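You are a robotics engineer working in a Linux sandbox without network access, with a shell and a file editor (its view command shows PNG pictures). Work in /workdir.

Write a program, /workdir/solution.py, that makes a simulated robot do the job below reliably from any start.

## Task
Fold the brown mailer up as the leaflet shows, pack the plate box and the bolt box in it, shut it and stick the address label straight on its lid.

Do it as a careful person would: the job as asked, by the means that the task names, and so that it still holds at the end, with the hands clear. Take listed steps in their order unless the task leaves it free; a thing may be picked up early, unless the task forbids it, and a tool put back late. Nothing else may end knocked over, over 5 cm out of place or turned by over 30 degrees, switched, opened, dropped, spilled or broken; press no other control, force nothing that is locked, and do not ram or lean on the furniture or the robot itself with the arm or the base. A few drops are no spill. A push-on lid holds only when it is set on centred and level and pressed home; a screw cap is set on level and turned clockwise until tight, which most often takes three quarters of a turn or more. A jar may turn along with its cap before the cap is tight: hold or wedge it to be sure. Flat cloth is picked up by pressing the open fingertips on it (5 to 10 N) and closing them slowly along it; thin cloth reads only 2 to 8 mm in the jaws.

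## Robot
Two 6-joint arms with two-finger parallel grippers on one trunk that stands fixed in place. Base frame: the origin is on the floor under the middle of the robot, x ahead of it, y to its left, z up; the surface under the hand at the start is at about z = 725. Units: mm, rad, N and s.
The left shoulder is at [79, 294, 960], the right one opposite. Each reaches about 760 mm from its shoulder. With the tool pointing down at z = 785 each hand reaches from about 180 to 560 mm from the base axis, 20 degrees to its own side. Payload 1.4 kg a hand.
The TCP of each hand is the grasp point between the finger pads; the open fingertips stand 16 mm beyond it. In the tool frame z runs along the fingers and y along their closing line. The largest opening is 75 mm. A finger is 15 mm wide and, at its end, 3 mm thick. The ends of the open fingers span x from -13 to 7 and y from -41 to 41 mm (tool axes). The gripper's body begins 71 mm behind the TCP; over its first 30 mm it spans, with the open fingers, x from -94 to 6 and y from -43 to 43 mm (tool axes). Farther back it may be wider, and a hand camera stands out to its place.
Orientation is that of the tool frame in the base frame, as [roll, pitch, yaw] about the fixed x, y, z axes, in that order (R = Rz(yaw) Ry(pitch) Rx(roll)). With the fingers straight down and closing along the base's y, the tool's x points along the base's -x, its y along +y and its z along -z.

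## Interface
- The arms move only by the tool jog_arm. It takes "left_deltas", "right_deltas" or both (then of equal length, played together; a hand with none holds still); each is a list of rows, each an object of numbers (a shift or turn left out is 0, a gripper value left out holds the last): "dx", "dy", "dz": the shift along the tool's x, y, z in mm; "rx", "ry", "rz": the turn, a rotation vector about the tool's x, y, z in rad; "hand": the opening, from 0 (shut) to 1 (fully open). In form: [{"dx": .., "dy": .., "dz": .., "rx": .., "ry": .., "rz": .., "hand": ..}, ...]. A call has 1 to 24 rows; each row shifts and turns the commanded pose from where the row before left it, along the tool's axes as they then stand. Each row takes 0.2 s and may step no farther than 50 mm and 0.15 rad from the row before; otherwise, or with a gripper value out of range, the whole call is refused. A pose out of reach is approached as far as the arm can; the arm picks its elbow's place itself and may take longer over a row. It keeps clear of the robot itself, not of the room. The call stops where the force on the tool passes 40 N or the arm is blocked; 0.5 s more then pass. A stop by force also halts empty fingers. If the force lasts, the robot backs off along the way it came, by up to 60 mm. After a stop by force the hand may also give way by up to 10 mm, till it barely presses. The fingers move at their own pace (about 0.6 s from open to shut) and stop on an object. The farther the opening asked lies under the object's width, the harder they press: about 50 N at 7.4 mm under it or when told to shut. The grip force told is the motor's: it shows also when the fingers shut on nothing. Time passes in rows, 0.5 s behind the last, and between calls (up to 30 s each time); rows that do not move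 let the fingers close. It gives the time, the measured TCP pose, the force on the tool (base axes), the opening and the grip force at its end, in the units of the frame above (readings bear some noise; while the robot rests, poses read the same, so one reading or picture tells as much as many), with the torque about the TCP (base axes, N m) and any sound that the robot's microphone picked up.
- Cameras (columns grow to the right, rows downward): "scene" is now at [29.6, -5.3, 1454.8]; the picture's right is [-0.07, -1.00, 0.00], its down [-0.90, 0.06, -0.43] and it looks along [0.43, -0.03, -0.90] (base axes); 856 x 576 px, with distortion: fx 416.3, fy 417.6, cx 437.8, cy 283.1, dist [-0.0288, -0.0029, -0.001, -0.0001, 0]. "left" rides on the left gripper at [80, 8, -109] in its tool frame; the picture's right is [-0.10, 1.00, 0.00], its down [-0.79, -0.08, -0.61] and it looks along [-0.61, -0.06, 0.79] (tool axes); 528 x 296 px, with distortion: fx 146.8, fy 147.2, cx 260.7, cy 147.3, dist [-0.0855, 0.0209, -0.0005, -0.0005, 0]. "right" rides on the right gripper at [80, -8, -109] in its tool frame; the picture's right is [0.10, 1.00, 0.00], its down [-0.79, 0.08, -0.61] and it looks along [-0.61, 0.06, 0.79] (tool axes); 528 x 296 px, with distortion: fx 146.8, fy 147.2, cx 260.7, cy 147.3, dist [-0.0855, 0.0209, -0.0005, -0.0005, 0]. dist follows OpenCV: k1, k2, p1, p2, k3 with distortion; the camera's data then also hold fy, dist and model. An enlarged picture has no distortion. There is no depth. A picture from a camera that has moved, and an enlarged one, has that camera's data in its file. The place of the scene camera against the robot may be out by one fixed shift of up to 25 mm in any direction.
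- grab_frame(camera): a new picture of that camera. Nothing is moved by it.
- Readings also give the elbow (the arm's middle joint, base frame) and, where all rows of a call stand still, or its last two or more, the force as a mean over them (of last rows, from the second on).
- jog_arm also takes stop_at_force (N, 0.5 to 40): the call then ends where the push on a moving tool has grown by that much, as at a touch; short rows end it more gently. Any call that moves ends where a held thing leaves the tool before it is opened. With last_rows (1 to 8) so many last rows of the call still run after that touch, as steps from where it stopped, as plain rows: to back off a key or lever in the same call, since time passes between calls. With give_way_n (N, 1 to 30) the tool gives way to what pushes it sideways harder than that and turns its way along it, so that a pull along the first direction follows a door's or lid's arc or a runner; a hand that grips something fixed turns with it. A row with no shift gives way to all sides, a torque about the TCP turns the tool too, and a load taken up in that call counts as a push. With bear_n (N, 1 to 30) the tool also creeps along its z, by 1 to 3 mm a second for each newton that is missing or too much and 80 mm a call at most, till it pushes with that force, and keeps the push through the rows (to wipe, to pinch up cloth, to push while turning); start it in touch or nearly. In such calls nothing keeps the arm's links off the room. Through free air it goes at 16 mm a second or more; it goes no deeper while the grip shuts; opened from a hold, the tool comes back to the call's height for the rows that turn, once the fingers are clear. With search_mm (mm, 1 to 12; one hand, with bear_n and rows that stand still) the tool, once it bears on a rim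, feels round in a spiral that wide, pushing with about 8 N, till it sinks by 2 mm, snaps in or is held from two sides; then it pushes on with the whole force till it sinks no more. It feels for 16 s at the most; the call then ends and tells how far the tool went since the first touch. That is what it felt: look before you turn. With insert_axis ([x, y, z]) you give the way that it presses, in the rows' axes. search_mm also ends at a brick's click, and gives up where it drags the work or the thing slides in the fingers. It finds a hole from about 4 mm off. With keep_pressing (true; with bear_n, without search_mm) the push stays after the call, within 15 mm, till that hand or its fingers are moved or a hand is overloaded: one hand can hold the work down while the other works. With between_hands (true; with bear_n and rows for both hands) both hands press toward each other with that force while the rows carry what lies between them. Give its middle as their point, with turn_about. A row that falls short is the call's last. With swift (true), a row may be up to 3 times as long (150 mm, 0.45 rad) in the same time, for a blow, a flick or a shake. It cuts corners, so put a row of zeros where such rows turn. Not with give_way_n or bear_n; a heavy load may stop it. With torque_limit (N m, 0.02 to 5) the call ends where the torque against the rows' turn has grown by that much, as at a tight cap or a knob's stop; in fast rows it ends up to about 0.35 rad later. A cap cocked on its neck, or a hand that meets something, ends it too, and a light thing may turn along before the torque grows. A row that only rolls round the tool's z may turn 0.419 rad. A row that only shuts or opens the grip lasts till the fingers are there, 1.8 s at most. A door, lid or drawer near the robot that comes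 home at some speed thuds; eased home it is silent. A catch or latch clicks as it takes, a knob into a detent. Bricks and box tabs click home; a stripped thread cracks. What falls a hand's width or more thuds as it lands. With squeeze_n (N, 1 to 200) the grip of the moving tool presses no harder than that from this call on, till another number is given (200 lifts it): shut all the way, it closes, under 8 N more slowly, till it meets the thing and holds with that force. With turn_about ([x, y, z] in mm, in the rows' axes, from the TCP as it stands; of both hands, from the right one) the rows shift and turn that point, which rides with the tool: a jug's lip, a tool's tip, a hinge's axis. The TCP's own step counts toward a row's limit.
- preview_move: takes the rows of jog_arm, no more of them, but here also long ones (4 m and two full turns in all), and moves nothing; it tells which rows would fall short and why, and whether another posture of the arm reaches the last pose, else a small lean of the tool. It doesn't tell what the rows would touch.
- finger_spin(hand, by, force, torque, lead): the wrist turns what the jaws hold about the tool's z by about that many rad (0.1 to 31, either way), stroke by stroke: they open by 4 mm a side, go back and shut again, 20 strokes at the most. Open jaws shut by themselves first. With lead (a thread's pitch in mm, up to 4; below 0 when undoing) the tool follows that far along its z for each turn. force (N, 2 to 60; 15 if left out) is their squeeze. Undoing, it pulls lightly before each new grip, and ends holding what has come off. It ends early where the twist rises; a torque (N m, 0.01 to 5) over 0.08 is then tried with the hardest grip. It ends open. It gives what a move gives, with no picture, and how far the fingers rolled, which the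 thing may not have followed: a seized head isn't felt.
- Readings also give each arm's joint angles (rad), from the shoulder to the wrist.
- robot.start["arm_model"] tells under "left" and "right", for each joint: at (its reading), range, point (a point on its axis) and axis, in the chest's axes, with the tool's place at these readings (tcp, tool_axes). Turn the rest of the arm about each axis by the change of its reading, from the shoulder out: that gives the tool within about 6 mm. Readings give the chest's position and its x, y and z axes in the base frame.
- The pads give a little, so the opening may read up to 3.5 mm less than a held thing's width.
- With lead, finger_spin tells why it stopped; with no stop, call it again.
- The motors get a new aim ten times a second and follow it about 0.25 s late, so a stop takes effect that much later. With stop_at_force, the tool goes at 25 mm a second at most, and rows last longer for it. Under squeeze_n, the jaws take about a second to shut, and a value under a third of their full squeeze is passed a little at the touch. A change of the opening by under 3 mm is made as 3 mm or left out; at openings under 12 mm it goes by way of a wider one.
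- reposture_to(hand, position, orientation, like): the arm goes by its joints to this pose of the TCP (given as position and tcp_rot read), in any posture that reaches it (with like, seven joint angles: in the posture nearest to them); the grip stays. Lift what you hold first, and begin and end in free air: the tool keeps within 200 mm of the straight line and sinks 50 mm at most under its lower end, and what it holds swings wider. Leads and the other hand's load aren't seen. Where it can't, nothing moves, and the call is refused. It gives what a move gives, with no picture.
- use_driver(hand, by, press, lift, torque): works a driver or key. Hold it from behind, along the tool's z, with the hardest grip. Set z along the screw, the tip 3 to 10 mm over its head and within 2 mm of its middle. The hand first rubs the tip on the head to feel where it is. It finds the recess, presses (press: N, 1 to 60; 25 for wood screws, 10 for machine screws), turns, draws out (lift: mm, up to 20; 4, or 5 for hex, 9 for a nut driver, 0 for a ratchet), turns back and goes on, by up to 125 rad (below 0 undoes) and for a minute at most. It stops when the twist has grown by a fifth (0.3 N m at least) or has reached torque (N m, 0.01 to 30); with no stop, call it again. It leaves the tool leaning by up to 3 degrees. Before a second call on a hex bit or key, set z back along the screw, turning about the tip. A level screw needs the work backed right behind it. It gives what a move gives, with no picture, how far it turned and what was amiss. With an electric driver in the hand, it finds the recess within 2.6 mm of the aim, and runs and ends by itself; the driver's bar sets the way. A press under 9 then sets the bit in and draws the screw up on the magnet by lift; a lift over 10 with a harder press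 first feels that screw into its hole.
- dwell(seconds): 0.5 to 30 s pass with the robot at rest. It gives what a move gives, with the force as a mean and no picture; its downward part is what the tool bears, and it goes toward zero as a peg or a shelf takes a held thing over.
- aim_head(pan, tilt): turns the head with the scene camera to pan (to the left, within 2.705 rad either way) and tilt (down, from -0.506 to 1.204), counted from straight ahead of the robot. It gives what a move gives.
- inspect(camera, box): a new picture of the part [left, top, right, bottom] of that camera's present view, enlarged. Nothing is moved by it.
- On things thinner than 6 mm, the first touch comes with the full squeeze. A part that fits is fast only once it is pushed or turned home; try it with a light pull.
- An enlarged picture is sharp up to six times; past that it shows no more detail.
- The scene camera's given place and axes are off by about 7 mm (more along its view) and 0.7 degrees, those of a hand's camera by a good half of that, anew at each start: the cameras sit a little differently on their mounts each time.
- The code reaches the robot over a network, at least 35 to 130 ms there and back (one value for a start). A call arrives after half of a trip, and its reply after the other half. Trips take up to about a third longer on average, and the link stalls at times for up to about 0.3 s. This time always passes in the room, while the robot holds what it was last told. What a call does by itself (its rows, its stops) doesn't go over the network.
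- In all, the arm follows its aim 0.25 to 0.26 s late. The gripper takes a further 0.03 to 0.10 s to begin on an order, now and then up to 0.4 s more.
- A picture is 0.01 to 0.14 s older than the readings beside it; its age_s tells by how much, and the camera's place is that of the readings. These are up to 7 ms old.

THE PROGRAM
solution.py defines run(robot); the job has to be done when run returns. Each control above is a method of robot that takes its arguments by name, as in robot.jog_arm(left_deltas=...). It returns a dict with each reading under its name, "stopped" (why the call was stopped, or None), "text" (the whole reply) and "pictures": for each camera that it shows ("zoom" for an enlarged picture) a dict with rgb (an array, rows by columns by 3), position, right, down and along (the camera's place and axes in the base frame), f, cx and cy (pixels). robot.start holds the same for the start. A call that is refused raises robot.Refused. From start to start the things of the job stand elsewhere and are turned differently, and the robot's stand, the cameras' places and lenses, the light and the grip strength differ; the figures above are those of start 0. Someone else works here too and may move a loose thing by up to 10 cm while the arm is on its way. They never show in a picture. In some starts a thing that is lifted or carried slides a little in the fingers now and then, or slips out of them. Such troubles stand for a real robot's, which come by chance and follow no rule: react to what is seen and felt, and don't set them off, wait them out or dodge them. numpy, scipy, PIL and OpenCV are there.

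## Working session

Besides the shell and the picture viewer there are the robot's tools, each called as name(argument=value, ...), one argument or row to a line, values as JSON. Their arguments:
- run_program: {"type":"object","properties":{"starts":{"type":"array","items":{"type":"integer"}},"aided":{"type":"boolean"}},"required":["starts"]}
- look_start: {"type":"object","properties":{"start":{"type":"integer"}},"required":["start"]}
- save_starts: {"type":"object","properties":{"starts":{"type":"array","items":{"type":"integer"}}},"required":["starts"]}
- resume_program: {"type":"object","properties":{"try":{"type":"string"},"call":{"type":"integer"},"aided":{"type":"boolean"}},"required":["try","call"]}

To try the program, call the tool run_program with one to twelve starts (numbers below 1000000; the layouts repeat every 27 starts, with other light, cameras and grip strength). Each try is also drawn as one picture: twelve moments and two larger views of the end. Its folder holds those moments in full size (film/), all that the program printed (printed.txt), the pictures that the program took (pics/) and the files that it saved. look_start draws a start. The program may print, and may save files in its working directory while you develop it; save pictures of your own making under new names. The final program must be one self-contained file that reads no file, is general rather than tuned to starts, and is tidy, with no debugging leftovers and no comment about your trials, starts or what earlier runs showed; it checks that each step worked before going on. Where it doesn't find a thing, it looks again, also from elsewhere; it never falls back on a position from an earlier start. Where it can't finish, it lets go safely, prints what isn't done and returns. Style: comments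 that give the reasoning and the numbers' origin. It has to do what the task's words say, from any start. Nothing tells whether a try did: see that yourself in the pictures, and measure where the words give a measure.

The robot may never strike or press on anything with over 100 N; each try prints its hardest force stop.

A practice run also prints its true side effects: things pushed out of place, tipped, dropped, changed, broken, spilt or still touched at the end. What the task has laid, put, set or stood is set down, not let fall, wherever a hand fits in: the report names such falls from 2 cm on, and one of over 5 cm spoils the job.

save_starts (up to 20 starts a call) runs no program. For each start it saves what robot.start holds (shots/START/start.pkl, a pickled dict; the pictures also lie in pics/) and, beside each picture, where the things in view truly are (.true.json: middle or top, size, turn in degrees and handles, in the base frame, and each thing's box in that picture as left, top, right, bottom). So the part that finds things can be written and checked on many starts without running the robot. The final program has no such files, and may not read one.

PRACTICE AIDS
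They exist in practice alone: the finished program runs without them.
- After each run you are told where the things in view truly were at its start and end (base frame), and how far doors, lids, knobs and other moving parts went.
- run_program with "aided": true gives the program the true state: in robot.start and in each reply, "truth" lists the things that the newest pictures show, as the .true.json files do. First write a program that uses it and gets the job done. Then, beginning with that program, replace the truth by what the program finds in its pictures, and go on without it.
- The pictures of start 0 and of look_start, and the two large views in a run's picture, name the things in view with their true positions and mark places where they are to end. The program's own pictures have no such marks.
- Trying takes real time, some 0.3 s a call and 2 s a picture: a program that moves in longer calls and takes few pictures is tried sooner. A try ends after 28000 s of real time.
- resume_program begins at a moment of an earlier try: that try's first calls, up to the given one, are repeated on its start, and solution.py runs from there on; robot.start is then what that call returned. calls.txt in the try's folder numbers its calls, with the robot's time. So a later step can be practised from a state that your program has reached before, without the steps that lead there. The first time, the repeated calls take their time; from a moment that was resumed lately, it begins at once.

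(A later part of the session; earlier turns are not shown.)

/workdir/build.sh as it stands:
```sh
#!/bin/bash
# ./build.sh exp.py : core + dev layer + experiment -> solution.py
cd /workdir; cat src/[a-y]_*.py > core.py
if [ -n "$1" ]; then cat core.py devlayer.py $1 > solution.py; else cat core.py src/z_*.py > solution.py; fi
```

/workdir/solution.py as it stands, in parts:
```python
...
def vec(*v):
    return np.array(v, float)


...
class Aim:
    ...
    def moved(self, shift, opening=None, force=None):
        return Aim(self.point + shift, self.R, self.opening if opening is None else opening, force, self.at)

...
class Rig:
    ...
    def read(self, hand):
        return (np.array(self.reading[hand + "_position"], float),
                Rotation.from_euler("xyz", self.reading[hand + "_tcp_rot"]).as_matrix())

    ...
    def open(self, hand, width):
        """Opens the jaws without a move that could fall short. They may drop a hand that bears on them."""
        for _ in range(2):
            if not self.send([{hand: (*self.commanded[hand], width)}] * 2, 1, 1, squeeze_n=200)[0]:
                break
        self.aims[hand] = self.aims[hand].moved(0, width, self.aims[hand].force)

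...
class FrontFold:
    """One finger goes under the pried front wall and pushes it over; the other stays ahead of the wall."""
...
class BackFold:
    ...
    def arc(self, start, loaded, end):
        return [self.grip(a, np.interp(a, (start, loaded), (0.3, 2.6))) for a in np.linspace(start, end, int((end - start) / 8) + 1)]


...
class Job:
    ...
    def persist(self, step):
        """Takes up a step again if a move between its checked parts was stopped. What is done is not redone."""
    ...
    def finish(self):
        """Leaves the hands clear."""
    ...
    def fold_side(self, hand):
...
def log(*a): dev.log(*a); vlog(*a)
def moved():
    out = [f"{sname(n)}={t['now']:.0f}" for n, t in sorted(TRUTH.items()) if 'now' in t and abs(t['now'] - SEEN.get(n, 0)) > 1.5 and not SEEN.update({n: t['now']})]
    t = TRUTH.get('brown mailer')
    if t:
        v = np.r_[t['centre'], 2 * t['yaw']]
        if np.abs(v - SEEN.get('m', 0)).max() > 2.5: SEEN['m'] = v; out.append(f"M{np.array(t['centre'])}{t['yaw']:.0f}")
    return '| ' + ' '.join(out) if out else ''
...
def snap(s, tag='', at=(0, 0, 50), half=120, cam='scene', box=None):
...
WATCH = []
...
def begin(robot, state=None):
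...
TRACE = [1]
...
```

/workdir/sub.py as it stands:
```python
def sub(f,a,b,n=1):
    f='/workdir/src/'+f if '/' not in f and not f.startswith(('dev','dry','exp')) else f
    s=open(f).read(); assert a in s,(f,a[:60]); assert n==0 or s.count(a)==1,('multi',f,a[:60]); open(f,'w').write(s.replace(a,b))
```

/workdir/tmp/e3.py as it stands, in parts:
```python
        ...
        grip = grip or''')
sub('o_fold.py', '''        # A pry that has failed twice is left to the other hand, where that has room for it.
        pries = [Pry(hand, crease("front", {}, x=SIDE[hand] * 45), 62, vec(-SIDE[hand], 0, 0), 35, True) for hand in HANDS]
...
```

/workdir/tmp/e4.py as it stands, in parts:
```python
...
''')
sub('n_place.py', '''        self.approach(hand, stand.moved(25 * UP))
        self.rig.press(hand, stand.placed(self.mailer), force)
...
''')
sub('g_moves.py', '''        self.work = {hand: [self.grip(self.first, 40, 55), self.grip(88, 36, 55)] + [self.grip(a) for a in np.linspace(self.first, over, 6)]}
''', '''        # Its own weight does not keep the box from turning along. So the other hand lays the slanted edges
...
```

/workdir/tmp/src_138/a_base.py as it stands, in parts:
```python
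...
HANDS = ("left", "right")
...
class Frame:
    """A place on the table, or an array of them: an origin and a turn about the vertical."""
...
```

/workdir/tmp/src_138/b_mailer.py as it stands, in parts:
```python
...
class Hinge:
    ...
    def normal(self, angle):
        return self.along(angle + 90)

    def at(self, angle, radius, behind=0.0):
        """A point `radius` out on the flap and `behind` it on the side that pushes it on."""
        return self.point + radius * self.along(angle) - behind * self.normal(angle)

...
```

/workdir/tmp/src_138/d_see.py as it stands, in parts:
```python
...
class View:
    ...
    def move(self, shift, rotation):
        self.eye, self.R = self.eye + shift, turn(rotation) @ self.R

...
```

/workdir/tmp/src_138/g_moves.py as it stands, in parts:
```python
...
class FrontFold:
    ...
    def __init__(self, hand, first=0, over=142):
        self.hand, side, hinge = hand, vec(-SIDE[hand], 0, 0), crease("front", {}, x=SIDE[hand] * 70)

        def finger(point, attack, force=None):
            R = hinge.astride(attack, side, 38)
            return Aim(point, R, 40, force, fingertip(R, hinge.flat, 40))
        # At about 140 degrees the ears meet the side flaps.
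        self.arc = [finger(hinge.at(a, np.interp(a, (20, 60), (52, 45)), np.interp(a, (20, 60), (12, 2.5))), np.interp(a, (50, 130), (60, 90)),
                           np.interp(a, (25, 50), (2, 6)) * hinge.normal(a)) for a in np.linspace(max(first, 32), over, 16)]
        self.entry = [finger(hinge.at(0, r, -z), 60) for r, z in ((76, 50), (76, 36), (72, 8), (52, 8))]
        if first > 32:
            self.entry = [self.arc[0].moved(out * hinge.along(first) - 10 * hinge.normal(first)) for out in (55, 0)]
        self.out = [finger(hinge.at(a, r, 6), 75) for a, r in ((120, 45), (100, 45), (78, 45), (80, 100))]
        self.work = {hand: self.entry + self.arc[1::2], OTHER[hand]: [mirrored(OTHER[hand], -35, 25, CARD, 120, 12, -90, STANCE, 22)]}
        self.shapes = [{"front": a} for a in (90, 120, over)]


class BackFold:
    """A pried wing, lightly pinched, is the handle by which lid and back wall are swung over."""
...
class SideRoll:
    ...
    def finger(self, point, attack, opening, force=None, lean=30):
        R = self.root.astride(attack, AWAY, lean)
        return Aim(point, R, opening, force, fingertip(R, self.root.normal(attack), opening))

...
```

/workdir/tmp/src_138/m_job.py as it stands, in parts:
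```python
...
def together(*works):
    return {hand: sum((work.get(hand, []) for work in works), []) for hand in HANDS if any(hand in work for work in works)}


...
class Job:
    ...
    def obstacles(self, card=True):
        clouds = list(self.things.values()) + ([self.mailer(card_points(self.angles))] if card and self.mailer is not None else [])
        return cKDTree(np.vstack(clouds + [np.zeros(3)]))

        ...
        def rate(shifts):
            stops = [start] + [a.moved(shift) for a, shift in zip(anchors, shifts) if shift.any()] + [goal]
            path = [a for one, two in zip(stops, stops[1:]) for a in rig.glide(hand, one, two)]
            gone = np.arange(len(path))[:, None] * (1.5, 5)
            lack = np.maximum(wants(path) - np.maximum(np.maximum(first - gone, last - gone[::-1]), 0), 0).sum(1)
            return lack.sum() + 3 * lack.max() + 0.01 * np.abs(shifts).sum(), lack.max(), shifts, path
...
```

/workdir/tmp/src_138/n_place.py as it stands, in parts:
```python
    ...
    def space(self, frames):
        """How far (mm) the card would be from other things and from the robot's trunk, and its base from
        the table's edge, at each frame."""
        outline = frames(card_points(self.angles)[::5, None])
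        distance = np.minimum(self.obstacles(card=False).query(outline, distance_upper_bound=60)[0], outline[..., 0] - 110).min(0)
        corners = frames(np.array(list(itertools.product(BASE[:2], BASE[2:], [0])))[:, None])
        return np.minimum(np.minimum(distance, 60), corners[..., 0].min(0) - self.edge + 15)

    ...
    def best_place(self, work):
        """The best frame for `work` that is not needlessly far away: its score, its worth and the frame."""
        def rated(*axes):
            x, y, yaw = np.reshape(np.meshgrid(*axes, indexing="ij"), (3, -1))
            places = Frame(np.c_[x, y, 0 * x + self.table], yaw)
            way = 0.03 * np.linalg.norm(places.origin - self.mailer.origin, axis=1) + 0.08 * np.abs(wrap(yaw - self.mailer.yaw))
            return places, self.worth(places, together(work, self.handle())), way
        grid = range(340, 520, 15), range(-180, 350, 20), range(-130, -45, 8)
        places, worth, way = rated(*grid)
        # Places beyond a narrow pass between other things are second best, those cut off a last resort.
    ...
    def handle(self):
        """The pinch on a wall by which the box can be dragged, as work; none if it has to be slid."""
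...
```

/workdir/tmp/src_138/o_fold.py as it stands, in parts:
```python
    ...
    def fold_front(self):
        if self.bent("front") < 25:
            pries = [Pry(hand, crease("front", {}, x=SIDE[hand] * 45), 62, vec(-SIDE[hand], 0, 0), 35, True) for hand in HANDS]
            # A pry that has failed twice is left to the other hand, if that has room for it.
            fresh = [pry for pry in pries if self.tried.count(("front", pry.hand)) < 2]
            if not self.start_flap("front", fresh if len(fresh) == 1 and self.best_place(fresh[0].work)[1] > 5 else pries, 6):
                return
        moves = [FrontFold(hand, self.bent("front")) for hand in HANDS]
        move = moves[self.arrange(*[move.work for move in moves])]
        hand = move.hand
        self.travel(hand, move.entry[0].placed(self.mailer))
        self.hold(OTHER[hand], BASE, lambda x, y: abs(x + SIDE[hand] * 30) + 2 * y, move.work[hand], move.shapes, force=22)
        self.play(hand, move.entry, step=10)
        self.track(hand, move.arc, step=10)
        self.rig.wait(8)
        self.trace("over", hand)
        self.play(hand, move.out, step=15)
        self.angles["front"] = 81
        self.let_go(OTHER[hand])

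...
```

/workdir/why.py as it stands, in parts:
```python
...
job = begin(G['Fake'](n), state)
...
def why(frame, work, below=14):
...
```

```bash
cd /workdir; cat > tmp/e1.py <<'E'
from sub import sub
sub('n_place.py', """        distance = np.minimum(self.obstacles(card=False).query(outline, distance_upper_bound=60)[0], outline[..., 0] - 110).min(0)
""", """        gaps = self.obstacles(card=False).query(outline, distance_upper_bound=60)[0]
        # A thing has a point every 10 mm. Card within 7 mm of one is inside it; the more such card, the deeper.
        distance = np.minimum(gaps.min(0) - 3 * np.maximum((gaps < 7).sum(0) - 1, 0), outline[..., 0].min(0) - 110)
""")
sub('g_moves.py', """        # At about 140 degrees the ears meet the side flaps.
        self.arc = [finger(hinge.at(a, np.interp(a, (20, 60), (52, 45)), np.interp(a, (20, 60), (12, 2.5))), np.interp(a, (50, 130), (60, 90)),
                           np.interp(a, (25, 50), (2, 6)) * hinge.normal(a)) for a in np.linspace(max(first, 32), over, 16)]
""", """        # The wall is a mere spring up to the angle that it was last bent to. At about 140 degrees the ears meet the side flaps.
        spring = max(first, 20), max(first / 0.58, 50)
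        self.arc = [finger(hinge.at(a, np.interp(a, (20, 60), (52, 45)), np.interp(a, (20, 60), (12, 2.5))), np.interp(a, (50, 130), (60, 90)),
                           np.interp(a, spring, (1, 6)) * hinge.normal(a)) for a in np.linspace(max(first, 32), over, 16)]
""")
sub('o_fold.py', "move.work[hand], move.shapes, force=22)", "move.work[hand], move.shapes)")
E
PYTHONPATH=. python3 tmp/e1.py
cat > tmp/q1.py <<'E'
for hand in HANDS:
    m = BackFold(hand, job.angles)
    for k, w in enumerate([p.work for p in m.pries] + [m.work]):
        s, worth, f = job.best_place(w); print(hand, k, f'{s:.0f} {worth:.0f}', f.origin[:2], f'{f.yaw:.0f} space {job.space(f[None])[0]:.0f}')
E
for s in runs/138_start121/back_wall_stand_353.pkl runs/137_start58/back_wall_stand_365.pkl runs/138_start122/back_wall_stand_*.pkl runs/137_start65/back_wall_stand_*.pkl; do echo $s; python3 why.py $s "$(cat tmp/q1.py)"; done
```

```text
runs/138_start121/back_wall_stand_353.pkl
left 0 26 26 [375. 180.] -66 space 34
left 1 26 26 [375. 180.] -66 space 34
left 2 26 26 [375. 180.] -66 space 34
left 3 -70 -67 [430. 220.] -85 space 5
right 0 -68 -65 [325. 173.] -82 space 44
right 1 -73 -66 [370. 287.] -114 space 38
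right 2 -70 -66 [355. 200.] -98 space 12
right 3 16 21 [395. 293.] -95 space 40
runs/137_start58/back_wall_stand_365.pkl
left 0 24 26 [400. 153.] -61 space 31
left 1 24 26 [395. 160.] -61 space 30
left 2 24 26 [400. 153.] -61 space 31
left 3 12 16 [470.  73.] -66 space 21
right 0 -72 -65 [470. 227.] -127 space 10
right 1 -67 -66 [370. 193.] -74 space 28
right 2 -74 -68 [410. 193.] -133 space 29
right 3 10 13 [355. 220.] -79 space 15
runs/138_start122/back_wall_stand_228.pkl
left 0 26 26 [420. 153.] -82 space 47
left 1 25 26 [420. 160.] -85 space 40
left 2 26 26 [415. 160.] -82 space 40
left 3 -12 -10 [380. 127.] -85 space 41
right 0 -5 13 [325.  67.] -47 space 8
right 1 19 25 [325.  93.] -53 space 28
right 2 -69 -66 [410.  80.] -87 space -20
right 3 3 6 [400. 220.] -98 space 6
runs/137_start65/back_wall_stand_604.pkl
left 0 26 26 [435. 140.] -90 space 31
left 1 25 26 [440. 147.] -93 space 29
left 2 25 26 [420. 140.] -93 space 30
left 3 9 11 [405.  80.] -87 space 9
right 0 -69 -65 [370. 140.] -74 space 11
right 1 -12 -7 [375.  60.] -66 space -1
right 2 -67 -65 [390. 127.] -93 space 24
right 3 -66 -65 [430. 140.] -95 space 16
```

```bash
cd /workdir; cat > tmp/q2.py <<'E'
import time
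print({k: (v.min(0)[:2], v.max(0)[:2]) for k, v in job.things.items()}, job.edge)
x, y, yaw = np.reshape(np.meshgrid(range(300, 520, 10), range(0, 400, 10), range(-140, -30, 4), indexing='ij'), (3, -1))
places = Frame(np.c_[x, y, 0 * x + 725.], yaw)
keep = job.space(places) > 0; places = places[keep]; print(keep.sum())
for hand in HANDS:
    m = BackFold(hand, job.angles)
    for k, w in enumerate([p.work for p in m.pries] + [m.work]):
        if (hand, k) not in (('left', 3), ('right', 0), ('right', 1), ('right', 2)): continue
        t = time.time(); r = job.rate(places, w); print(hand, k, (r > 0).sum(), (r > 10).sum(), f'{time.time() - t:.1f}s'); why(places[r.argmax()], w, 16)
E
python3 why.py runs/138_start121/back_wall_stand_353.pkl "$(cat tmp/q2.py)"
```

```text
{'leaflet': (array([ 650., -385.]), array([895., 120.])), 'feeder': (array([ 379., -240.]), array([545., -73.])), 'bolt box': (array([463., 526.]), array([556., 633.])), 'plate box': (array([259., 537.]), array([320., 666.])), 'label': (array([ 368., -243.]), array([ 483., -126.]))} 195.0
9288
left 3 0 0 2.8s
place [340.  90.] -92 space+5 7.728598968568417
  left 7 {'margin': -3, 'cmd': -11} q [  -5.   -7.  177.  -26.   38. -119.]
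  right 0 {'cmd': 10} q [54. 57. 74. 45. 99. 58.]
  right 1 {'margin': -6, 'cmd': -4, 'feeder': 12, 'label': 12} q [ 25.  35. 135.   1.  68. 122.]
right 0 1 0 2.3s
place [300.  70.] -80 space+5 5.439338915726037
  right 0 {'feeder': 2} q [ 33.  53.  92.  -3. 103.  21.]
  right 1 {'feeder': 14} q [ 38.  56.  83.   9. 117.  17.]
right 1 40 13 2.1s
place [300. 110.] -72 space+5 20.032696619050324
right 2 0 0 2.1s
place [400. 210.] -140 space+5 7.167147771879799
  right 1 {'margin': -10, 'cmd': -15} q [ 40.  81.  27.  88. 118.  93.]
  right 2 {'margin': -171, 'cmd': -181} q [ 40.  89.  14. 108. 118.  93.]
  right 3 {'margin': -325, 'cmd': -335} q [ 40.  92.  14. 119. 118.  92.]
  right 4 {'margin': -390, 'cmd': -400} q [ 40.  93.  14. 124. 118.  92.]
```

```bash
cd /workdir; cat > tmp/e2.py <<'E'
from sub import sub
sub('n_place.py', """            return places, self.worth(places, together(work, self.handle())), way
        grid = range(340, 520, 15), range(-180, 350, 20), range(-130, -45, 8)
""", """            # Close to the trunk the arms are cramped and the card hangs over the table's edge.
            return places, self.worth(places, together(work, self.handle())), way + 0.3 * np.maximum(330 - x, 0)
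        grid = range(310, 520, 15), range(-180, 350, 20), range(-130, -45, 8)
""")
E
PYTHONPATH=. python3 tmp/e2.py
for s in runs/138_start121/back_wall_stand_353.pkl runs/137_start58/back_wall_stand_365.pkl runs/138_start122/back_wall_stand_*.pkl runs/137_start65/back_wall_stand_*.pkl; do echo $s; python3 why.py $s "$(cat tmp/q1.py)"; done
./build.sh whole.py; (./dryall.sh > /dev/null 2>&1 &)
```

```text
runs/138_start121/back_wall_stand_353.pkl
left 0 26 26 [375. 180.] -66 space 34
left 1 26 26 [375. 180.] -66 space 34
left 2 26 26 [375. 180.] -66 space 34
left 3 -70 -67 [430. 220.] -85 space 5
right 0 -37 -14 [310.  73.] -82 space 2
right 1 7 22 [295. 107.] -77 space 20
right 2 -70 -66 [355. 200.] -98 space 12
right 3 16 21 [395. 293.] -95 space 40
runs/137_start58/back_wall_stand_365.pkl
left 0 24 26 [400. 153.] -61 space 31
left 1 24 26 [395. 160.] -61 space 30
left 2 24 26 [400. 153.] -61 space 31
left 3 12 16 [470.  73.] -66 space 21
right 0 -72 -65 [470. 227.] -127 space 10
right 1 -67 -66 [370. 193.] -74 space 28
right 2 -74 -68 [410. 193.] -133 space 29
right 3 10 13 [355. 220.] -79 space 15
runs/138_start122/back_wall_stand_228.pkl
left 0 26 26 [420. 153.] -82 space 47
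left 1 25 26 [420. 160.] -85 space 40
left 2 26 26 [415. 160.] -82 space 40
left 3 -12 -10 [380. 127.] -85 space 41
right 0 5 16 [315.  73.] -50 space 14
right 1 17 25 [325.  93.] -53 space 28
right 2 -69 -66 [410.  80.] -87 space -20
right 3 3 6 [400. 220.] -98 space 6
runs/137_start65/back_wall_stand_604.pkl
left 0 26 26 [435. 140.] -90 space 31
left 1 25 26 [440. 147.] -93 space 29
left 2 25 26 [420. 140.] -93 space 30
left 3 9 11 [405.  80.] -87 space 9
right 0 -69 -65 [370. 140.] -74 space 11
right 1 -12 -7 [375.  60.] -66 space -1
right 2 -67 -65 [390. 127.] -93 space 24
right 3 -66 -65 [430. 140.] -95 space 16
```

```bash
cd /workdir; cat > wholex.py <<'E'
_ff = FrontFold.__init__; OVER = [None]
def ff(s, hand, first=0, over=142):
    part = first < 30 and OVER[0]
    _ff(s, hand, first, OVER[0] if part else over)
    if part: s.out = [s.arc[-1].moved(0), s.arc[8].moved(0), s.arc[3].moved(0), s.arc[3].moved(vec(0, -25, 15)), s.arc[3].moved(vec(0, -25, 70))]
FrontFold.__init__ = ff
@guarded
def run(robot):
    job = begin(robot); TRACE[0] = 0; WATCH[:] = ['plate box', 'bolt box', 'address label']
    OVER[0] = (66, 80, 95, 110)[int(abs(robot.start['right_position'][0] + robot.start['left_position'][1]) * 10) % 4]; log('OVER', OVER[0])
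    for step in (job.get_ready, job.fold_walls, lambda: job.fold_side('left'), lambda: job.fold_side('right'), job.pack_boxes, job.shut, job.label):
        job.persist(step)
    job.finish()
    job.snap('done')
E
sleep 5; ./build.sh wholex.py; python3 -c "import ast;ast.parse(open('solution.py').read())"; ls runs | tail -3
```

```text
138_start127
138_start128
138_start131
```

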